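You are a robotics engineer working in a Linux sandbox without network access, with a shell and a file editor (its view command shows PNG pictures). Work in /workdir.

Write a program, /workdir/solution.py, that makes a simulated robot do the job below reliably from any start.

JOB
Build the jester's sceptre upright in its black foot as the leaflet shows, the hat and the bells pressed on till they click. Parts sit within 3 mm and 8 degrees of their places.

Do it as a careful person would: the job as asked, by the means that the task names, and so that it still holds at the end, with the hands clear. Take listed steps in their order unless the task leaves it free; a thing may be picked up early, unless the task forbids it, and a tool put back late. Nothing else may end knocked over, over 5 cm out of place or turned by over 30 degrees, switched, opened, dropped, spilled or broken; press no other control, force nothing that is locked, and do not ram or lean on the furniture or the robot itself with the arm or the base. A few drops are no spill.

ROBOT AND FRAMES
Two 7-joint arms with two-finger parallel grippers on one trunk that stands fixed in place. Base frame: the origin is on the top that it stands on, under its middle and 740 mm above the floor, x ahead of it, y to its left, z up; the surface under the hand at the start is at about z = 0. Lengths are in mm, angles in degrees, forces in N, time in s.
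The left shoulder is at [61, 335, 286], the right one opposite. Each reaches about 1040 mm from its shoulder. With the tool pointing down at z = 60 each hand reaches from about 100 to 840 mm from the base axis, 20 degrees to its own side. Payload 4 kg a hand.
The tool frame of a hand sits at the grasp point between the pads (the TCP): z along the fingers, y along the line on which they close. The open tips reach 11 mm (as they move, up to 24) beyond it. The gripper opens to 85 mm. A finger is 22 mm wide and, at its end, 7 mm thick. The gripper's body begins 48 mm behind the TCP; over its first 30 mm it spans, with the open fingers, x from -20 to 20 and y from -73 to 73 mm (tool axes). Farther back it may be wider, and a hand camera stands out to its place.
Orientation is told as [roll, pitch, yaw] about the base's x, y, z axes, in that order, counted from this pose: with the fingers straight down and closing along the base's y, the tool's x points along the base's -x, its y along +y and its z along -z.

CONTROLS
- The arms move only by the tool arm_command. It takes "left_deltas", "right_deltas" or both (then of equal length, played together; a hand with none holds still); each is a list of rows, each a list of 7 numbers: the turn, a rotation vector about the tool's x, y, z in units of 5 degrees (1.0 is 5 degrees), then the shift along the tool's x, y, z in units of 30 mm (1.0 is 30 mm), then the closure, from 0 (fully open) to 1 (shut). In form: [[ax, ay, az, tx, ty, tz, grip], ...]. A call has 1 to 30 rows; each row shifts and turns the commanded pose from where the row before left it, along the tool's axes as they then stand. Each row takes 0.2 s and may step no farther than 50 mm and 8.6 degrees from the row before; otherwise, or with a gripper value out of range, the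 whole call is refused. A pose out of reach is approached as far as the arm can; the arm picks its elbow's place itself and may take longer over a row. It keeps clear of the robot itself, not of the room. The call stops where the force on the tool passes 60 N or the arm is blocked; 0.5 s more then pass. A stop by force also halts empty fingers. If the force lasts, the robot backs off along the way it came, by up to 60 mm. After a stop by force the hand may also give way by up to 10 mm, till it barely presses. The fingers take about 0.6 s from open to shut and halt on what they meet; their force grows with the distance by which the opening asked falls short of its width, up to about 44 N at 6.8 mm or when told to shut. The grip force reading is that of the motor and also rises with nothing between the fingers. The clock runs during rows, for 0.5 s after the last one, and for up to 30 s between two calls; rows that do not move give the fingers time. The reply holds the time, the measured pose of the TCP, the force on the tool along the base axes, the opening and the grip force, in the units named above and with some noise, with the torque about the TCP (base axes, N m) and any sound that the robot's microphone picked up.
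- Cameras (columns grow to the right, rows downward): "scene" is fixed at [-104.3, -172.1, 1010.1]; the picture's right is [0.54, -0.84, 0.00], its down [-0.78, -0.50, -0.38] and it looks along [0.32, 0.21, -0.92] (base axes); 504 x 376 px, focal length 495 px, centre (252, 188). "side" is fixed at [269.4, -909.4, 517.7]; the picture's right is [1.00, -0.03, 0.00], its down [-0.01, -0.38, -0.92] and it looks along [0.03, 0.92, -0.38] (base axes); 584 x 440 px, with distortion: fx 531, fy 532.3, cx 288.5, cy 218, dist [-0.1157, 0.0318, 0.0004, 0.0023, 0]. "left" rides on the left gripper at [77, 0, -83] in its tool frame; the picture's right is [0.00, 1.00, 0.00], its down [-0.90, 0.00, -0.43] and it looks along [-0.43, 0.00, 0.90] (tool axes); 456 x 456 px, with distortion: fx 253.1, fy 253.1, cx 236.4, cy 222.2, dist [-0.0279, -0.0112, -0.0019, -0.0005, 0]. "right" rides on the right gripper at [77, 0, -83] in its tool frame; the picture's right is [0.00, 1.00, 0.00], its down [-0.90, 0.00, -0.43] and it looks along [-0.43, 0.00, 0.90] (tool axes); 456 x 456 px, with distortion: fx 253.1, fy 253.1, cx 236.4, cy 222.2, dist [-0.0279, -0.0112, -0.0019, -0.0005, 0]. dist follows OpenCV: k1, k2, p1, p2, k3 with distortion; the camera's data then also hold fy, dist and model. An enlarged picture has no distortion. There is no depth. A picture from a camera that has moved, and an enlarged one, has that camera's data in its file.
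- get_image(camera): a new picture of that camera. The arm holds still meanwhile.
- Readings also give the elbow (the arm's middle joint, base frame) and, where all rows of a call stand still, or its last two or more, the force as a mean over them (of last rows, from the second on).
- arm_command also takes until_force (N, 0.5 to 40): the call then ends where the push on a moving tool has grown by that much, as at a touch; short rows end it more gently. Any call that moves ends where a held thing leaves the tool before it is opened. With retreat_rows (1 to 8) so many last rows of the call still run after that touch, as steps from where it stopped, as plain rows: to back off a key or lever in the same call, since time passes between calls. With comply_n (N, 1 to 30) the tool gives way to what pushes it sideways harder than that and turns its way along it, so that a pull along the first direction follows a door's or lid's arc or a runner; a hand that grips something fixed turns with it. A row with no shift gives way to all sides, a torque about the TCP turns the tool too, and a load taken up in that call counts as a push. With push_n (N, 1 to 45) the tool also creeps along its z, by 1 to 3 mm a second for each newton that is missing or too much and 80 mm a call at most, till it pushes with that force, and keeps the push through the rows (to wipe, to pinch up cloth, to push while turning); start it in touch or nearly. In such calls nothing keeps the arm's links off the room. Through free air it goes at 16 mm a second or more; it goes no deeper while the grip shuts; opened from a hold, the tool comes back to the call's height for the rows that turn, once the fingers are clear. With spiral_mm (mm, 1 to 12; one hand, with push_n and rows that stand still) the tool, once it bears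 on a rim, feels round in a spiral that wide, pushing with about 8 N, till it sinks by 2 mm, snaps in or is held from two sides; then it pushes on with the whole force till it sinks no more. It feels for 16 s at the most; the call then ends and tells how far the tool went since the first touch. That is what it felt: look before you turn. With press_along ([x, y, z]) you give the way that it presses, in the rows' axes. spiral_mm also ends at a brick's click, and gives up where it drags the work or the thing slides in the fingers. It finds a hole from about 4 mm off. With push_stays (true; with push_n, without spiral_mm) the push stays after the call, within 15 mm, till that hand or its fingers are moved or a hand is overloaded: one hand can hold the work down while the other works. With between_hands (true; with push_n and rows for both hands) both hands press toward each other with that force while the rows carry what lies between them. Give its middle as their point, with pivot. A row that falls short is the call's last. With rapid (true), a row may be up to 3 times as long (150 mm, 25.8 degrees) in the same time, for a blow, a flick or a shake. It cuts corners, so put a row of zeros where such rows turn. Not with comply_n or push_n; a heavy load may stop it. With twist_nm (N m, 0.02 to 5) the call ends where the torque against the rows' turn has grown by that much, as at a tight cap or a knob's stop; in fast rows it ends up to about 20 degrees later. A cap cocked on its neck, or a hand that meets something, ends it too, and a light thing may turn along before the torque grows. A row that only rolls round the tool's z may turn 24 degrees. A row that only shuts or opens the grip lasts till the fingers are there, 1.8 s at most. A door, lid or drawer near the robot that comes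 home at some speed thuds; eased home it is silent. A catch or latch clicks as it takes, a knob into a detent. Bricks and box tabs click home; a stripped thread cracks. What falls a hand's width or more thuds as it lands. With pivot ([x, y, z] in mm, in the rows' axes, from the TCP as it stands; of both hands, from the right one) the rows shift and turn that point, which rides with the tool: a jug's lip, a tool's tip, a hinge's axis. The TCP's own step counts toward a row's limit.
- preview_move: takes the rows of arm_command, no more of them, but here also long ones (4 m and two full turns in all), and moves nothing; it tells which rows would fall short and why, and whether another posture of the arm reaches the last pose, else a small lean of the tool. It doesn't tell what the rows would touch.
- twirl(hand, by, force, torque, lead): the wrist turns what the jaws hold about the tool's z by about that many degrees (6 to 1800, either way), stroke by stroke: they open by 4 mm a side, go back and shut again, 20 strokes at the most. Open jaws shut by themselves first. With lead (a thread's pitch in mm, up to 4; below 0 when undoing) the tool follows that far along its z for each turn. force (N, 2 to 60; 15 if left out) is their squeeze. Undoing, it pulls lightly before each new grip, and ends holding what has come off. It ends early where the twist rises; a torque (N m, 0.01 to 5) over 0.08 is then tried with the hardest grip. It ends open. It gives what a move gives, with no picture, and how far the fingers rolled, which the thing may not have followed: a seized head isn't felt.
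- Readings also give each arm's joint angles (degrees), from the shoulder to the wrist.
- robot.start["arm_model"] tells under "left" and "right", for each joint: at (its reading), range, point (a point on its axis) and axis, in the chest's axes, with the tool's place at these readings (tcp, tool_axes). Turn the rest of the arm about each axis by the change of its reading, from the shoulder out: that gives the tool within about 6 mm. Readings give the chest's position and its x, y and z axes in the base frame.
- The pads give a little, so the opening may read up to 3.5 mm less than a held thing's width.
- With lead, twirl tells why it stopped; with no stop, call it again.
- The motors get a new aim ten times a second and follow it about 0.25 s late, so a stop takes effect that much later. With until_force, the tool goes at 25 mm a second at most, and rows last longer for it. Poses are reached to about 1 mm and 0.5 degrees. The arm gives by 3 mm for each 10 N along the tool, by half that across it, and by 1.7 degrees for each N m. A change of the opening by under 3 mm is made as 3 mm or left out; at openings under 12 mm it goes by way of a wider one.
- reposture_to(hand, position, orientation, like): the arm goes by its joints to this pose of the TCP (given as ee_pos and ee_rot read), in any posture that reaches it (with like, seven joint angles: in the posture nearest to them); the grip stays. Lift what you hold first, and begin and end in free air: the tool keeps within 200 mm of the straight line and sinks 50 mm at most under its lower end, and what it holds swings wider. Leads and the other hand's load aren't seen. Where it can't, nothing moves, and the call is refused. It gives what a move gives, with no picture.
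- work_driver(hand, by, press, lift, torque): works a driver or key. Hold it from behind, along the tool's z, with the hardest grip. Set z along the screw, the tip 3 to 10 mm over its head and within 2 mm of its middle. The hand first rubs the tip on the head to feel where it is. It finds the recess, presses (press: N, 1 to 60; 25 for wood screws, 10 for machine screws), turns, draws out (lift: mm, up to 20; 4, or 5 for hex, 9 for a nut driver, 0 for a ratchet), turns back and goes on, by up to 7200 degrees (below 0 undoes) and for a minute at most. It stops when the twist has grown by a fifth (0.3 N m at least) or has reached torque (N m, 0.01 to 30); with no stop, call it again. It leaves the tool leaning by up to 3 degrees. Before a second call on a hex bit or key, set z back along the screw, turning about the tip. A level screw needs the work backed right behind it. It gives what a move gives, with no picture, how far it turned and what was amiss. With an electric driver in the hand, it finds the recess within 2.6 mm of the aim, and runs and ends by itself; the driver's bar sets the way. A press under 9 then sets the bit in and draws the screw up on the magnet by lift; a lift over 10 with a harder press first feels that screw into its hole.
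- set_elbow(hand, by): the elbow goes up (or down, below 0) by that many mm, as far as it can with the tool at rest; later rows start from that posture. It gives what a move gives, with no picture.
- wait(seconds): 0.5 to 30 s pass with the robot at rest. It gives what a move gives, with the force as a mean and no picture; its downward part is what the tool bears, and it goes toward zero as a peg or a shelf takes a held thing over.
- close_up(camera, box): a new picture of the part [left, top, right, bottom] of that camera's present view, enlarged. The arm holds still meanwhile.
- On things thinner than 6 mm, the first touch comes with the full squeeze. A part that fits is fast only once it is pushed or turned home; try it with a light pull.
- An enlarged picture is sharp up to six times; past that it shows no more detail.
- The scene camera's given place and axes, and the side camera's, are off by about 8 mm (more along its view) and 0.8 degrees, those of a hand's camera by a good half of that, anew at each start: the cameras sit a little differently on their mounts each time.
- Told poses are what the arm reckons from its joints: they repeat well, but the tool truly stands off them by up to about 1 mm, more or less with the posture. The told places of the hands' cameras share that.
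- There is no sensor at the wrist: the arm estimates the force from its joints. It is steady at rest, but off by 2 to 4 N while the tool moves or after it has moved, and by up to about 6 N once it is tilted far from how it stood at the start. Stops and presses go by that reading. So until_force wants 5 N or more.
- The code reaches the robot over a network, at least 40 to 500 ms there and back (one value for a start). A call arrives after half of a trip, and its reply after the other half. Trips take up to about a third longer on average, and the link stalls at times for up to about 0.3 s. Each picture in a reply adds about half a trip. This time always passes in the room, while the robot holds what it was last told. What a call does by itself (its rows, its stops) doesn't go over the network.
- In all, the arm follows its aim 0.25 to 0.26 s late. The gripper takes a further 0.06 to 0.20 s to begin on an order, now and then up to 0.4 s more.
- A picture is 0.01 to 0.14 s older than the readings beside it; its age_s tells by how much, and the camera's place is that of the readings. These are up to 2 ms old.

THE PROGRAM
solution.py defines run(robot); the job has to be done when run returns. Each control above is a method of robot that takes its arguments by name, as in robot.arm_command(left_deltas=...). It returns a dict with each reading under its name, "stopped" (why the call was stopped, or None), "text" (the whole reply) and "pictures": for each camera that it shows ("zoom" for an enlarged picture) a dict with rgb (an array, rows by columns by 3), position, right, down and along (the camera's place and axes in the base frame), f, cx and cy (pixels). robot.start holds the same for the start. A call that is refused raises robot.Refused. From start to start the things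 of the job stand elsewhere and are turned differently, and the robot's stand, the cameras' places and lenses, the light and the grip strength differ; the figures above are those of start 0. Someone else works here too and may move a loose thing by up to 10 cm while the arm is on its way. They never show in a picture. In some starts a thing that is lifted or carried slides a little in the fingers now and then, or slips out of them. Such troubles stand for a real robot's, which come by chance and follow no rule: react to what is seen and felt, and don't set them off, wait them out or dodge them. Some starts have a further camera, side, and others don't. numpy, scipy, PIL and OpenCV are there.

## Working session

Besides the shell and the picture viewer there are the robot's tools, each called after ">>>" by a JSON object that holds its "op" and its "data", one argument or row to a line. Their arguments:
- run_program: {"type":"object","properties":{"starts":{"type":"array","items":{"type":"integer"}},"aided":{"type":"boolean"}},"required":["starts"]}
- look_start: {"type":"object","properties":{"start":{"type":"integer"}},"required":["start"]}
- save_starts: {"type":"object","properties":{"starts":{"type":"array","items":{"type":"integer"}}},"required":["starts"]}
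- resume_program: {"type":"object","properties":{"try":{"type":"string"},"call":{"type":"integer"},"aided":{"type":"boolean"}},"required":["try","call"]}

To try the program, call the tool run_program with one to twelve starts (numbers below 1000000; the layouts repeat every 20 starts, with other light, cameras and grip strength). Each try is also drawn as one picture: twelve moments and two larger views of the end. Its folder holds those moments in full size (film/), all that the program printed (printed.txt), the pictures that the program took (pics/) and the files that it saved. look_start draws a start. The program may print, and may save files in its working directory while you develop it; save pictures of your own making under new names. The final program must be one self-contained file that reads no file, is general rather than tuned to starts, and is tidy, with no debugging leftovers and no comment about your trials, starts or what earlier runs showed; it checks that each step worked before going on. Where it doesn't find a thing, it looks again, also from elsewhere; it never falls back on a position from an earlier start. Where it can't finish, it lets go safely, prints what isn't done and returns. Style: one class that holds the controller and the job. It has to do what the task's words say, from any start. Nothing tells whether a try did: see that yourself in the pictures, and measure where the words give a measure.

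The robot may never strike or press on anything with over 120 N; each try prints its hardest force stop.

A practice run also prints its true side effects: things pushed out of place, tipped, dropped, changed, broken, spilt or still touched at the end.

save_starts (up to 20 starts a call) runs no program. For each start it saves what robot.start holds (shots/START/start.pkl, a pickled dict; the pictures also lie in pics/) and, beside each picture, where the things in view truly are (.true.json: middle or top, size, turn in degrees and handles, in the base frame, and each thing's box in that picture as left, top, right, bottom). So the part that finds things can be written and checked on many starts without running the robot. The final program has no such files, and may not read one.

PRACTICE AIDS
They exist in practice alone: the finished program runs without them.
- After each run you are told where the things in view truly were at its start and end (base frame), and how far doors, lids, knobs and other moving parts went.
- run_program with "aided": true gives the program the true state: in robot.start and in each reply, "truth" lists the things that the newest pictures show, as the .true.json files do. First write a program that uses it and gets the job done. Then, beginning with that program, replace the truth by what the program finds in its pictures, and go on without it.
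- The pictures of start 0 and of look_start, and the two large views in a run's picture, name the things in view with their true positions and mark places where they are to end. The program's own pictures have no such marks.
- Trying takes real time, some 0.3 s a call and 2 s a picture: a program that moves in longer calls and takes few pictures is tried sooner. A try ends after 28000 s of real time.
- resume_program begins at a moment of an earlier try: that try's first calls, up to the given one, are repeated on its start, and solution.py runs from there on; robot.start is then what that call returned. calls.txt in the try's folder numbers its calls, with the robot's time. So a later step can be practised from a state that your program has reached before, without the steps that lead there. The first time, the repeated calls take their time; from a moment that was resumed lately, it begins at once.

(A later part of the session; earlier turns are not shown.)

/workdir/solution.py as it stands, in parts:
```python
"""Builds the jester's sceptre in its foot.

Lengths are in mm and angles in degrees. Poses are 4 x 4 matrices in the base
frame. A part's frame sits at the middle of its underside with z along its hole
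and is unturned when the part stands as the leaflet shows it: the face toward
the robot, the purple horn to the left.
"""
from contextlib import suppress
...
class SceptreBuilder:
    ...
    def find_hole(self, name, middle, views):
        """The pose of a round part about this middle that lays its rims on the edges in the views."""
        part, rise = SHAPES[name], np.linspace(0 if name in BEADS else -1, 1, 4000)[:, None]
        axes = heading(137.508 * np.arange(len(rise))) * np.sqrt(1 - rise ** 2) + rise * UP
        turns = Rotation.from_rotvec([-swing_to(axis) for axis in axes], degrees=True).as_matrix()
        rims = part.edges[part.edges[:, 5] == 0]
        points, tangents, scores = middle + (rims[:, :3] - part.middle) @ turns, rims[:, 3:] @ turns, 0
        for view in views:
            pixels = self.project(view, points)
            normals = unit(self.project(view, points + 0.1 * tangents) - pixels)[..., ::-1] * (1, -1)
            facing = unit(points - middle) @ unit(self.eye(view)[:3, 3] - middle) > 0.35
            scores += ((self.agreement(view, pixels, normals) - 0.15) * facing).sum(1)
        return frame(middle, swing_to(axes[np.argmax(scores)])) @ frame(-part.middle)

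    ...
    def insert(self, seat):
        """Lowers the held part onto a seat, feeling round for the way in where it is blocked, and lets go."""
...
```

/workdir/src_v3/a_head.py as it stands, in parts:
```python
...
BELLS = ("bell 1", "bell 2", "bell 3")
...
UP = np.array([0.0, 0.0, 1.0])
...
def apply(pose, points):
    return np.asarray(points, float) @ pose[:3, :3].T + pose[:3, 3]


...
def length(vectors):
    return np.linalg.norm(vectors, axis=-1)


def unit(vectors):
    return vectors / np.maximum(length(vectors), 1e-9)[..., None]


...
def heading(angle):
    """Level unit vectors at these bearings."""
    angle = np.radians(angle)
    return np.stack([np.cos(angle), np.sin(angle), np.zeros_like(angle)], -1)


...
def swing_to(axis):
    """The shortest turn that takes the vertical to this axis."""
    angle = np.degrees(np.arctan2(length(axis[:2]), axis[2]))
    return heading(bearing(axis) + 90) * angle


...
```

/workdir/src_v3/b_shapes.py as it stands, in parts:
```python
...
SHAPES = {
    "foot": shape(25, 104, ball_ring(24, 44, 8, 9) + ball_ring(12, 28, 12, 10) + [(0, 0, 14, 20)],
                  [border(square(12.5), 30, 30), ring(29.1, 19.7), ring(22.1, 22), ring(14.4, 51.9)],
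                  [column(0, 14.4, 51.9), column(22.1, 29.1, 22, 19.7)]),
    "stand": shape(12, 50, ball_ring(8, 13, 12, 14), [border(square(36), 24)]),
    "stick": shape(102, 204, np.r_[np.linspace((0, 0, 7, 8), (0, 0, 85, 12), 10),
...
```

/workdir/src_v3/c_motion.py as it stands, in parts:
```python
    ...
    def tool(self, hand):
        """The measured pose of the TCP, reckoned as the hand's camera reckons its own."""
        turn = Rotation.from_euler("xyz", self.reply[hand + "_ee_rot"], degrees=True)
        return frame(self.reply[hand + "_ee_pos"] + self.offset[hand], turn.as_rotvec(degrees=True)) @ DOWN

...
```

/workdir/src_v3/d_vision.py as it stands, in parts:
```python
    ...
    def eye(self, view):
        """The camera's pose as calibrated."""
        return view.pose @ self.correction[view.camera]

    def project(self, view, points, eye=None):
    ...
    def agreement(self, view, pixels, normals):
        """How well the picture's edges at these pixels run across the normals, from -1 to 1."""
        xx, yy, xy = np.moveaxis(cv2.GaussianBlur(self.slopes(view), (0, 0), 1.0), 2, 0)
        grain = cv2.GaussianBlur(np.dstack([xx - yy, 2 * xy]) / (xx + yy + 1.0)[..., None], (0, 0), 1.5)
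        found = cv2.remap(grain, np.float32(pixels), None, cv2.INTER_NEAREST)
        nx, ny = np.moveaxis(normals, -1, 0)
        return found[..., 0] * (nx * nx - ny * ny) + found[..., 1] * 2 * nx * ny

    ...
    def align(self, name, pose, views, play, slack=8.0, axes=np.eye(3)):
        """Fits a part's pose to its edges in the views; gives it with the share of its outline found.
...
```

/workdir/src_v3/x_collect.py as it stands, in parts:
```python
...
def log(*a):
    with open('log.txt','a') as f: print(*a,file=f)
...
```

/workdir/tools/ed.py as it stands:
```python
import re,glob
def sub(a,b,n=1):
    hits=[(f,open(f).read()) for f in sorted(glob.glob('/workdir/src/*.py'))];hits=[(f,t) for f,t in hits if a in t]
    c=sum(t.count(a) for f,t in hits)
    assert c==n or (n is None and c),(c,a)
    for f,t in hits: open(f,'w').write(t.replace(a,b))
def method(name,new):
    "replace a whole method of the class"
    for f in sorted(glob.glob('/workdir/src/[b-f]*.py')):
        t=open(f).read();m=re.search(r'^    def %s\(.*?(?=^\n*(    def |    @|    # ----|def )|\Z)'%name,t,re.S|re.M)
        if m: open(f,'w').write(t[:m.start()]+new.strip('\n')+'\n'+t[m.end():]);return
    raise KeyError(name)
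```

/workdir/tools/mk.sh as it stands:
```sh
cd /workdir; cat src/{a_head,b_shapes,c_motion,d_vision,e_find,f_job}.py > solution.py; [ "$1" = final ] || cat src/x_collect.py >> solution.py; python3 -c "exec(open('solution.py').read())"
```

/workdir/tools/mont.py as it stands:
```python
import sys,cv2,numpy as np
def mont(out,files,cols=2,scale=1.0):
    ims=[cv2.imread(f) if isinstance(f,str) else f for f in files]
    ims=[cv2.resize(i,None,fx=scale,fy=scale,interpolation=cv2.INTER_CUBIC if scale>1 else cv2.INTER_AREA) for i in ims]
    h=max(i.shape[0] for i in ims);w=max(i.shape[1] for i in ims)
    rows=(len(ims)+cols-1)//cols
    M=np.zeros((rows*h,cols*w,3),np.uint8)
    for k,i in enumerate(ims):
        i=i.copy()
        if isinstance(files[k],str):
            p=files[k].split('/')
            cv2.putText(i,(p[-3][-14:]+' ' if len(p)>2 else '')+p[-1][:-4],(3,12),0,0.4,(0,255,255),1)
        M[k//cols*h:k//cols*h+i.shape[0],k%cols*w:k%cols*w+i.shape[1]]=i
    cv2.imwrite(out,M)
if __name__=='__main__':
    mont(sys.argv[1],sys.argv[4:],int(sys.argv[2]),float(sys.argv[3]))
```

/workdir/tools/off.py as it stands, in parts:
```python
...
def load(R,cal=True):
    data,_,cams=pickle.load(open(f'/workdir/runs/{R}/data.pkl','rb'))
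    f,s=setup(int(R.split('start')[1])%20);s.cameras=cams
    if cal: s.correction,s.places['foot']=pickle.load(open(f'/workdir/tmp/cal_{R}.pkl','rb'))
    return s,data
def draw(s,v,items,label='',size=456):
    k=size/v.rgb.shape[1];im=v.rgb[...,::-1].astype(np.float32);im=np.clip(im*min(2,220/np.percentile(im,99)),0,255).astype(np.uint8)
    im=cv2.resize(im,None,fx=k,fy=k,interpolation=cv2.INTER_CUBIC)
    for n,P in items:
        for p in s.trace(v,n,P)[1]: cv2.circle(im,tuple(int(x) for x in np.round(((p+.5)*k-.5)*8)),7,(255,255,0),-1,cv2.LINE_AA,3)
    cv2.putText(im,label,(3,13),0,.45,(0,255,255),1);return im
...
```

```bash
cd /workdir; grep -B7 -A2 "askew" runs/023_start15/log.txt | cut -c1-150; echo; grep -B6 -A4 "stopped on its way" runs/023_start17/log.txt | cut -c1-260; for s in 12 13 14 15 16 17; do grep -c examine runs/023_start$s/log.txt; done | xargs; grep -E "add|grip|examine" runs/023_start17/log.txt | awk '{printf "%s:%s ",$1,$3}'
```

```text
    fit bell 2 122 (304.9,-302.7,10.8 y0.0 t0.0) 0.93 err [-0.1  0.3 -0.7] y0 T0
  grip #548 bell 2  right 22 -60 [247.   6.  38.   4.   7. 150.]
    fit bell 2 123 (305.3,-302.5,71.3 y0.0 t0.4) 0.80 err [ 0.3  0.5 -0.2] y-0 T0
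  measure_sceptre #553 right bell 2 (297.8,-81.4,277.6 y79.8 t171.8)
    fit hat 124 (298.0,-120.2,211.3 y0.2 t0.1) 0.73 err [-0.  -0.2  0.3] y0 T0
  insert #556 (297.9,-80.1,250.2 y-60.0 t0.0)
    fit bell 2 125 (297.5,-81.7,274.7 y-59.9 t0.4) 0.15 err [-0.4 38.2 19.2] y0 T0
FAIL add #559 the bell 2 sits askew in the fingers
  put_back #559
  let_go #567 (305.5,-303.0,10.8 y0.0 t0.0) 25 (305.8,-303.1,8.2 y-0.2 t0.4) 13.3
--
    fit bell 3 164 (255.2,-300.4,10.8 y-0.0 t4.7) 0.72 err [ 0.4 -0.9 -0.7] y0 T0
  grip #770 bell 3  left 20 0 [659. -73.  37.   0.   0.  75.]
    fit bell 3 165 (255.1,-301.2,72.1 y-0.0 t2.6) 0.60 err [ 0.2 -1.9  0.6] y-0 T0
  measure_sceptre #776 left bell 3 (298.4,-159.4,275.4 y63.9 t177.5)
    fit hat 166 (298.6,-121.3,211.4 y-0.1 t0.3) 0.63 err [ 0.6 -1.3  0.4] y-0 T0
  insert #779 (298.5,-161.1,250.6 y0.0 t0.0)
    fit bell 3 167 (298.7,-163.2,273.8 y-0.2 t0.2) 0.07 err [  0.7 -43.2  18.3] y-0 T0
FAIL add #782 the bell 3 sits askew in the fingers
  put_back #782
  let_go #787 (254.7,-300.3,10.8 y-0.0 t4.7) 25 (255.0,-300.7,10.1 y-0.0 t4.9) 13.3

    fit bell 2 151 (269.1,-214.1,25.0 y-0.7 t175.9) 0.46 err [-0.6  1.3 -0.5] y-0 T0
    fit bell 2 147 (269.1,-214.1,24.9 y-0.7 t175.9) 0.77 err [-0.6  1.3 -0.6] y-0 T0
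    fit bell 2 152 (268.8,-214.5,24.9 y-0.7 t175.9) 0.52 err [-0.9  0.9 -0.6] y-0 T0
  grip #703 bell 2  left 45 150 [ 583.  -69.   37.    0.    0. -121.]
  put_back #707
   ! 710 arm_command stopped in row 30 (left hand): the held thing left the tool; the commanded pose is now the measured one
FAIL put_back #710 the left hand was stopped on its way
FAIL add #710 the left hand was stopped on its way
  put_back #710
 add #712 bell 2
  survey #712 left ['bell 2']
    locate bell 2 153 (266.9,-191.9,11.0 y0.0 t0.0) err [-2.1  1.1 -0.5] y0 T0
14 14 14 21 14 23
add:stick examine:right grip:stick add:green examine:right grip:green add:yellow examine:right grip:yellow add:red examine:right grip:red add:lilac examine:right grip:lilac add:pink examine:left grip:pink FAIL:#257 add:pink examine:left grip:pink add:head examine:left grip:head add:hat examine:right grip:hat FAIL:#378 add:hat examine:right grip:hat add:bell examine:right grip:bell add:bell examine:right grip:bell FAIL:#537 add:bell examine:right examine:left grip:bell examine:left grip:bell examine:left grip:bell examine:left grip:bell FAIL:#710 add:bell examine:left grip:bell examine:left grip:bell examine:left grip:bell examine:left grip:bell examine:left grip:bell add:bell examine:right grip:bell 
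```

```bash
cd /workdir && export OMP_NUM_THREADS=1 OPENBLAS_NUM_THREADS=1; awk '/add #.* bell 2/{c=1} /add #.* bell 3/{c=0} c==1' runs/023_start17/log.txt | grep -B1 -E "grip #|let_go" | grep -E "fit|let_go" | cut -c1-130; cat > tmp/t3.py <<'EOF'
exec(open('/workdir/tools/off.py').read())
ims=[]
s,data=load('023_start15',False)
for i in (123,125,165,167):
    d=data[i];s.correction=d[5];v=d[2];ims.append(draw(s,v,[(d[1],v.tool@d[6])],f'15 {i} gap {v.gap}',300))
s,data=load('023_start17',False)
for i in range(147,153):
    d=data[i];s.correction=d[5];v=d[2];ims.append(draw(s,v,[],f'17 {i}',300))
cv2.imwrite('tmp/a.png',np.vstack([np.hstack(ims[:5]),np.hstack(ims[5:])]))
EOF
python3 tmp/t3.py
```

```text
    fit bell 2 117 (340.1,-104.2,10.9 y0.0 t0.0) 0.92 err [-0.9 -0.2 -0.6] y0 T0
    fit bell 2 131 (362.4,-65.9,26.2 y7.2 t169.2) 0.53 err [-1.2  1.1  0.8] y-0 T169
  let_go #605 (263.1,-210.8,21.9 y-26.2 t109.9) 25 (264.6,-211.3,26.1 y-26.0 t109.9) 16.4
    fit bell 2 138 (262.5,-211.9,21.1 y0.4 t103.5) 0.75 err [-1.3  1.8  0.3] y0 T103
  let_go #639 (273.4,-209.5,14.4 y-138.5 t43.7) 25 (273.4,-210.0,18.4 y-138.5 t43.5) 16.8
    fit bell 2 145 (273.6,-208.6,14.8 y0.1 t47.4) 0.81 err [-1.3  1.5 -0.1] y0 T43
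  let_go #675 (269.5,-212.5,12.5 y0.3 t0.4) 25 (269.1,-212.9,16.1 y0.1 t0.5) 16.8
    fit bell 2 152 (268.8,-214.5,24.9 y-0.7 t175.9) 0.52 err [-0.9  0.9 -0.6] y-0 T0
    fit bell 2 160 (268.3,-192.1,25.0 y101.9 t176.9) 0.52 err [-0.8  1.3 -0.5] y0 T0
  let_go #749 (263.3,-212.3,22.7 y-33.5 t117.3) 25 (263.1,-211.8,26.6 y-33.5 t117.4) 16.8
    fit bell 2 167 (257.1,-215.9,25.4 y1.0 t152.2) 0.55 err [-0.1  1.5  0.8] y0 T152
  let_go #788 (262.7,-210.8,19.8 y-151.6 t92.2) 25 (262.4,-210.6,24.6 y-151.5 t92.2) 16.4
    fit bell 2 174 (262.4,-210.4,21.4 y-1.3 t105.5) 0.88 err [-2.4  1.3  0.5] y-0 T103
  let_go #835 (264.5,-211.7,14.6 y-8.3 t46.0) 25 (264.8,-210.0,18.7 y-8.1 t46.0) 16.4
    fit bell 2 181 (263.8,-209.8,14.7 y0.8 t43.3) 0.89 err [-1.5  1.4  0.1] y-0 T43
  let_go #875 (269.6,-212.2,12.5 y-13.5 t1.9) 25 (269.1,-212.3,15.7 y-13.2 t2.0) 16.4
    fit bell 2 188 (269.0,-210.0,11.4 y0.0 t1.2) 0.80 err [-0.9  1.1 -0.1] y0 T0
    fit bell 2 193 (297.5,21.4,252.9 y44.8 t0.1) 0.83 err [-1.5  1.4  0.4] y-0 T1
  let_go #926 (297.0,21.2,251.2 y45.0 t0.0) 3.7 (297.5,21.4,252.9 y44.8 t0.2) 16.4
```

View /workdir/tmp/a.png

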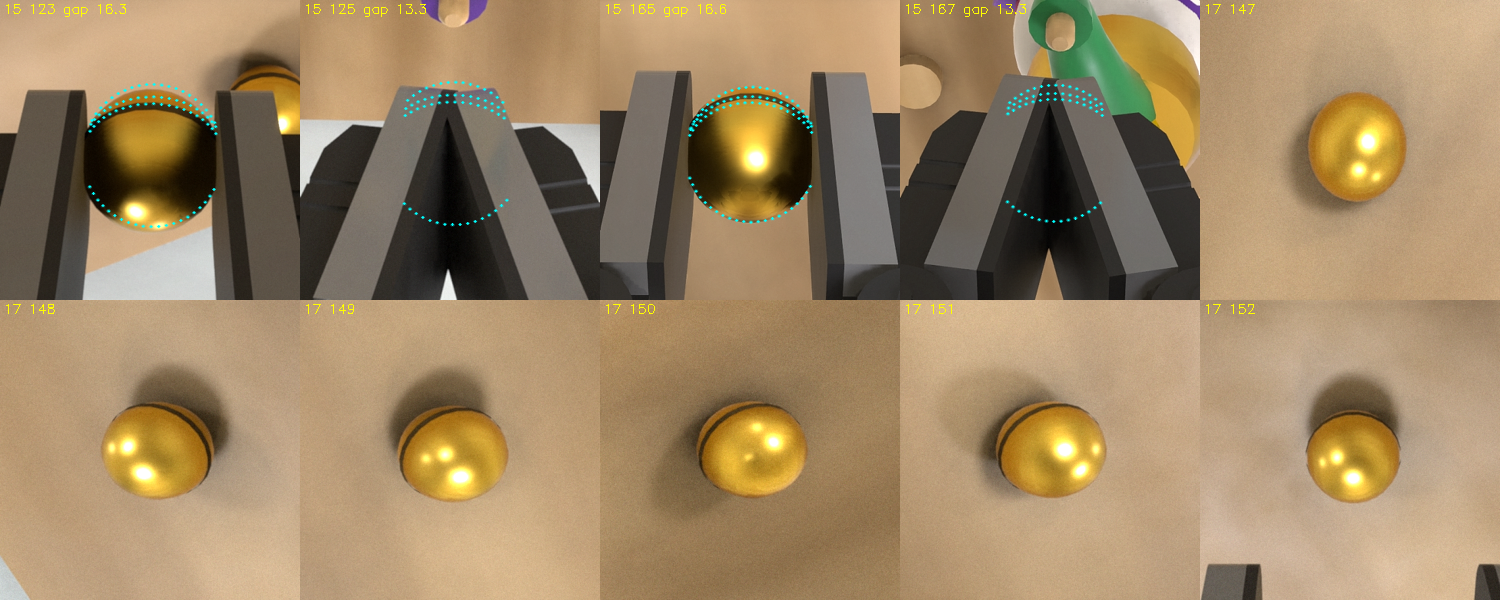

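```bash
cd /workdir && export OMP_NUM_THREADS=1 OPENBLAS_NUM_THREADS=1; cat > tmp/t5.py <<'EOF'
exec(open('/workdir/tools/off.py').read())
for R in sorted(glob.glob('runs/01[34]_*')+glob.glob('runs/02[23]_*')):
    data=pickle.load(open(R+'/data.pkl','rb'))[0]
    g=[(i,d[2].gap) for i,d in enumerate(data) if d[1] in BELLS]
    z=[d[6][2,3] for d in data if d[1] in BELLS];x=[d[6][0,3] for d in data if d[1] in BELLS]
    if min(b for a,b in g)<16 or min(z)<24 or max(z)>28: print(R[5:],'gap',min(b for a,b in g),'z',np.round(z,0).astype(int).tolist(),'x',round(min(x)),round(max(x)),[a for a in g if a[1]<16])
def scores(self,name,middle,views):
    part, rise = SHAPES[name], np.linspace(-1, 1, 4000)[:, None]
    axes = heading(137.508 * np.arange(len(rise))) * np.sqrt(1 - rise ** 2) + rise * UP
    turns = Rotation.from_rotvec([-swing_to(axis) for axis in axes], degrees=True).as_matrix()
    rims = part.edges[part.edges[:, 5] == 0]
    points, tangents, A,N = middle + (rims[:, :3] - part.middle) @ turns, rims[:, 3:] @ turns, 0,0
    for view in views:
        pixels = self.project(view, points)
        normals = unit(self.project(view, points + 0.1 * tangents) - pixels)[..., ::-1] * (1, -1)
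        facing = unit(points - middle) @ unit(self.eye(view)[:3, 3] - middle) > 0.35
        A=A+self.agreement(view, pixels, normals)*facing;N=N+facing
    return axes,A,N,rims[:,2]==0
sets=[]
import re
for R in ['018_start3','020_start3','021_start3']+[f'023_start{i}' for i in range(12,18)]:
    s,data=load(R,False);seen={}
    for l in open(f'runs/{R}/log.txt'):
        m=re.match(r'\s+fit ball of (bell \d) (\d+) ',l)
        if m: seen[int(m[2])]=m[1]
    for i,n in list(seen.items())[:9]:
        d=data[i];s.correction=d[5];j=i
        while data[j-1][0]in('examine','park') and data[j-1][2].focal[0]>400 and i-j<4: j-=1
        views=[x[2] for x in data[j:i+1]];P=d[4][n]
        P,_=s.align(n,P,views[:1],(4,4,.7,0,0,0),6)
        for _ in range(2): P,_=s.align('ball of '+n,P,views,(5,5,6,0,0,0),9)
        mid=apply(P,SHAPES[n].middle);T=min((d[3][b] for b in BELLS if b in d[3]),key=lambda t:length(mid-t['centre']))['tilt']
        sets.append((R,i,T,*scores(s,n,mid,views)))
pickle.dump(sets,open('tmp/sets.pkl','wb'))
for R,i,T,axes,A,N,end in sets:
    out=[]
    for th in(.15,.3):
        S=(A-th*N).sum(1);k=S.argmax();far=axes@axes[k]<.5;k2=np.where(far,S,-1e9).argmax()
        out.append(f"| {np.degrees(np.arccos(axes[k,2])):.0f} {S[k]:.0f}/{S[k2]:.0f} end {A[k,end].sum():.0f}/{N[k,end].sum()} vs {A[k2,end].sum():.0f}/{N[k2,end].sum()}")
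    print(R[:3],R[9:],i,round(T),*out)
EOF
python3 tmp/t5.py
```

```text
023_start15 gap 13.3 z [26, 26, 26, 26, 25, 28, 27, 27, 26, 26, 26, 26, 26, 26, 25, 25, 26, 26, 26, 26, 26] x -1 3 [(124, 13.3), (125, 13.3), (166, 13.3), (167, 13.3)]
018 3 49 100 | 103 140/114 end 37/96 vs 8/46 | 103 92/74 end 37/96 vs 8/46
018 3 55 120 | 118 123/103 end 42/150 vs 9/13 | 62 74/71 end 9/13 vs 42/150
018 3 61 152 | 152 153/95 end 91/232 vs 0/0 | 152 95/73 end 91/232 vs 0/0
020 3 50 103 | 107 119/88 end 50/114 vs 5/48 | 107 70/48 end 50/114 vs 5/48
020 3 56 152 | 152 163/107 end 97/237 vs 0/0 | 152 104/85 end 97/237 vs 0/0
020 3 62 120 | 122 176/153 end 52/146 vs 2/19 | 122 122/119 end 52/146 vs 2/19
021 3 33 103 | 104 167/129 end 51/100 vs 5/48 | 104 119/89 end 51/100 vs 5/48
021 3 39 103 | 103 138/111 end 39/96 vs 8/53 | 103 90/71 end 39/96 vs 8/53
021 3 45 103 | 103 157/126 end 45/91 vs 5/55 | 103 111/85 end 45/91 vs 5/55
021 3 52 120 | 120 168/116 end 64/156 vs 4/24 | 120 115/83 end 64/156 vs 4/24
021 3 59 61 | 64 116/81 end 15/24 vs -4/147 | 64 83/29 end 15/24 vs 0/150
021 3 66 0 | 2 102/82 end 0/0 vs 33/264 | 2 82/20 end 0/0 vs 33/264
021 3 80 152 | 155 169/99 end 105/235 vs 0/0 | 155 111/77 end 105/235 vs 0/0
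021 3 86 152 | 152 185/110 end 113/237 vs 0/0 | 152 126/89 end 113/237 vs 0/0
021 3 92 152 | 152 154/90 end 102/232 vs 0/0 | 152 96/70 end 102/232 vs 0/0
023 13 124 0 | 3 109/96 end 0/0 vs 26/264 | 3 88/34 end 0/0 vs 26/264
023 14 134 0 | 0 111/98 end 0/0 vs 38/264 | 0 90/36 end 0/0 vs 38/264
023 15 131 136 | 138 171/120 end 84/208 vs 0/0 | 138 115/96 end 84/208 vs 0/0
023 15 138 78 | 79 157/125 end 22/43 vs 2/117 | 79 119/75 end 22/43 vs 2/117
023 15 145 0 | 0 105/89 end 0/0 vs 28/262 | 0 84/28 end 0/0 vs 43/250
023 15 163 0 | 4 92/86 end 0/0 vs 33/275 | 4 73/25 end 0/0 vs 35/270
023 15 173 44 | 45 113/96 end 4/4 vs 21/218 | 45 87/38 end 4/4 vs 21/218
023 15 180 0 | 4 99/85 end 0/0 vs 27/265 | 4 78/23 end 0/0 vs 26/261
023 16 124 0 | 4 103/100 end 0/0 vs 25/272 | 4 83/38 end 0/0 vs 25/272
023 17 124 169 | 172 180/107 end 116/252 vs 0/0 | 172 119/86 end 116/252 vs 0/0
023 17 130 169 | 169 183/103 end 120/261 vs 0/0 | 169 122/84 end 120/261 vs 0/0
023 17 137 103 | 104 159/126 end 34/106 vs 3/51 | 104 110/87 end 34/106 vs 3/51
023 17 144 43 | 48 123/99 end 7/7 vs 11/204 | 48 96/42 end 7/7 vs 11/204
023 17 151 0 | 177 111/107 end 38/264 vs 0/0 | 3 87/49 end 0/0 vs 38/264
023 17 159 0 | 177 110/108 end 40/263 vs 0/0 | 0 87/49 end 0/0 vs 40/263
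023 17 166 152 | 152 176/102 end 106/232 vs 0/0 | 152 118/80 end 106/232 vs 0/0
023 17 173 103 | 106 163/147 end 38/113 vs 3/47 | 106 114/108 end 38/113 vs 3/47
023 17 180 43 | 43 116/109 end 3/3 vs 19/206 | 43 92/52 end 3/3 vs 19/206
```

```bash
cd /workdir && export OMP_NUM_THREADS=1 OPENBLAS_NUM_THREADS=1 && python3 - <<'EOF'
import sys;sys.path.insert(0,'/workdir/tools')
from ed import *
sub('(self.agreement(view, pixels, normals) - 0.15)','(self.agreement(view, pixels, normals) - 0.22)')
sub('''"""Builds the jester's sceptre in its foot.

Lengths''','''"""Builds the jester's sceptre in its foot.

The hand cameras are calibrated on the foot. Each part is then found by its colour,
measured by its outline, gripped, measured again in the fingers, set on and checked
by sight; the hat and the bells are pressed until their click is heard.

Lengths''')
EOF
bash tools/mk.sh final && python3 tools/lint.py; awk 'length>120{print FILENAME": "FNR}' solution.py; grep -nE "truth|open\(|pickle|log\(|#" solution.py | cut -c1-130; wc -l solution.py; grep -n -B2 -A1 "# ----" solution.py | grep -vE "^--" | cut -c1-70 | head -50; rm -rf src_v4; cp -r src src_v4
```

```text
undefined attrs set() unused {'build', '__init__'}
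unused globals set()
mount undefined {'trouble'} unused set()
persist undefined {'trouble'} unused set()
39:# A tint is log(red / green) + i log(blue / green); a hue is its angle, tolerance and least strength.
341:    # ---- Readings and plain moves ----
414:    # ---- What the arms can reach and what they would touch ----
567:    # ---- Moves through free air ----
672:    # ---- Pictures ----
752:    # ---- Fitting a part's outline to pictures ----
878:    # ---- Finding the parts by their colours ----
884:            red, green, blue = cv2.split(np.log(cv2.GaussianBlur(view.rgb.astype(np.float32), (0, 0), 0.8) + 6))
993:    # ---- Measuring a loose part ----
1074:    # ---- Choosing how to hold a part ----
1172:    # ---- Taking a part ----
1237:    # ---- Putting it on ----
1400:    # ---- The job ----
1476 solution.py
339-        self.dice = np.random.default_rng(0)
340-
341:    # ---- Readings and plain moves ----
342-
412-        return self.held is not None and self.held.hand == hand
413-
414:    # ---- What the arms can reach and what they would touch ----
415-
565-        return best
566-
567:    # ---- Moves through free air ----
568-
670-                                              orientation=[0.0, 0.
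671-            self.aim[hand] = self.tool(hand)
672:    # ---- Pictures ----
673-
750-        self.travel(hand, self.easiest(hand, poses, costs))
751-
752:    # ---- Fitting a part's outline to pictures ----
753-
876-        self.calibrated.add(hand)
877-
878:    # ---- Finding the parts by their colours ----
879-
991-        raise RuntimeError("not found: " + ", ".join(name for name
992-
993:    # ---- Measuring a loose part ----
994-
1072-            self.places[name] = pose
1073-        return score > 0.35
1074:    # ---- Choosing how to hold a part ----
1075-
1170-        return [(turn, 60 * (turn != 0)) for turn in range(0, 360
1171-
1172:    # ---- Taking a part ----
1173-
1235-        held.grasp = inverse(view.tool) @ pose
1236-
1237:    # ---- Putting it on ----
1238-
1398-        self.slide(hand, start, 5)
1399-
1400:    # ---- The job ----
1401-
```

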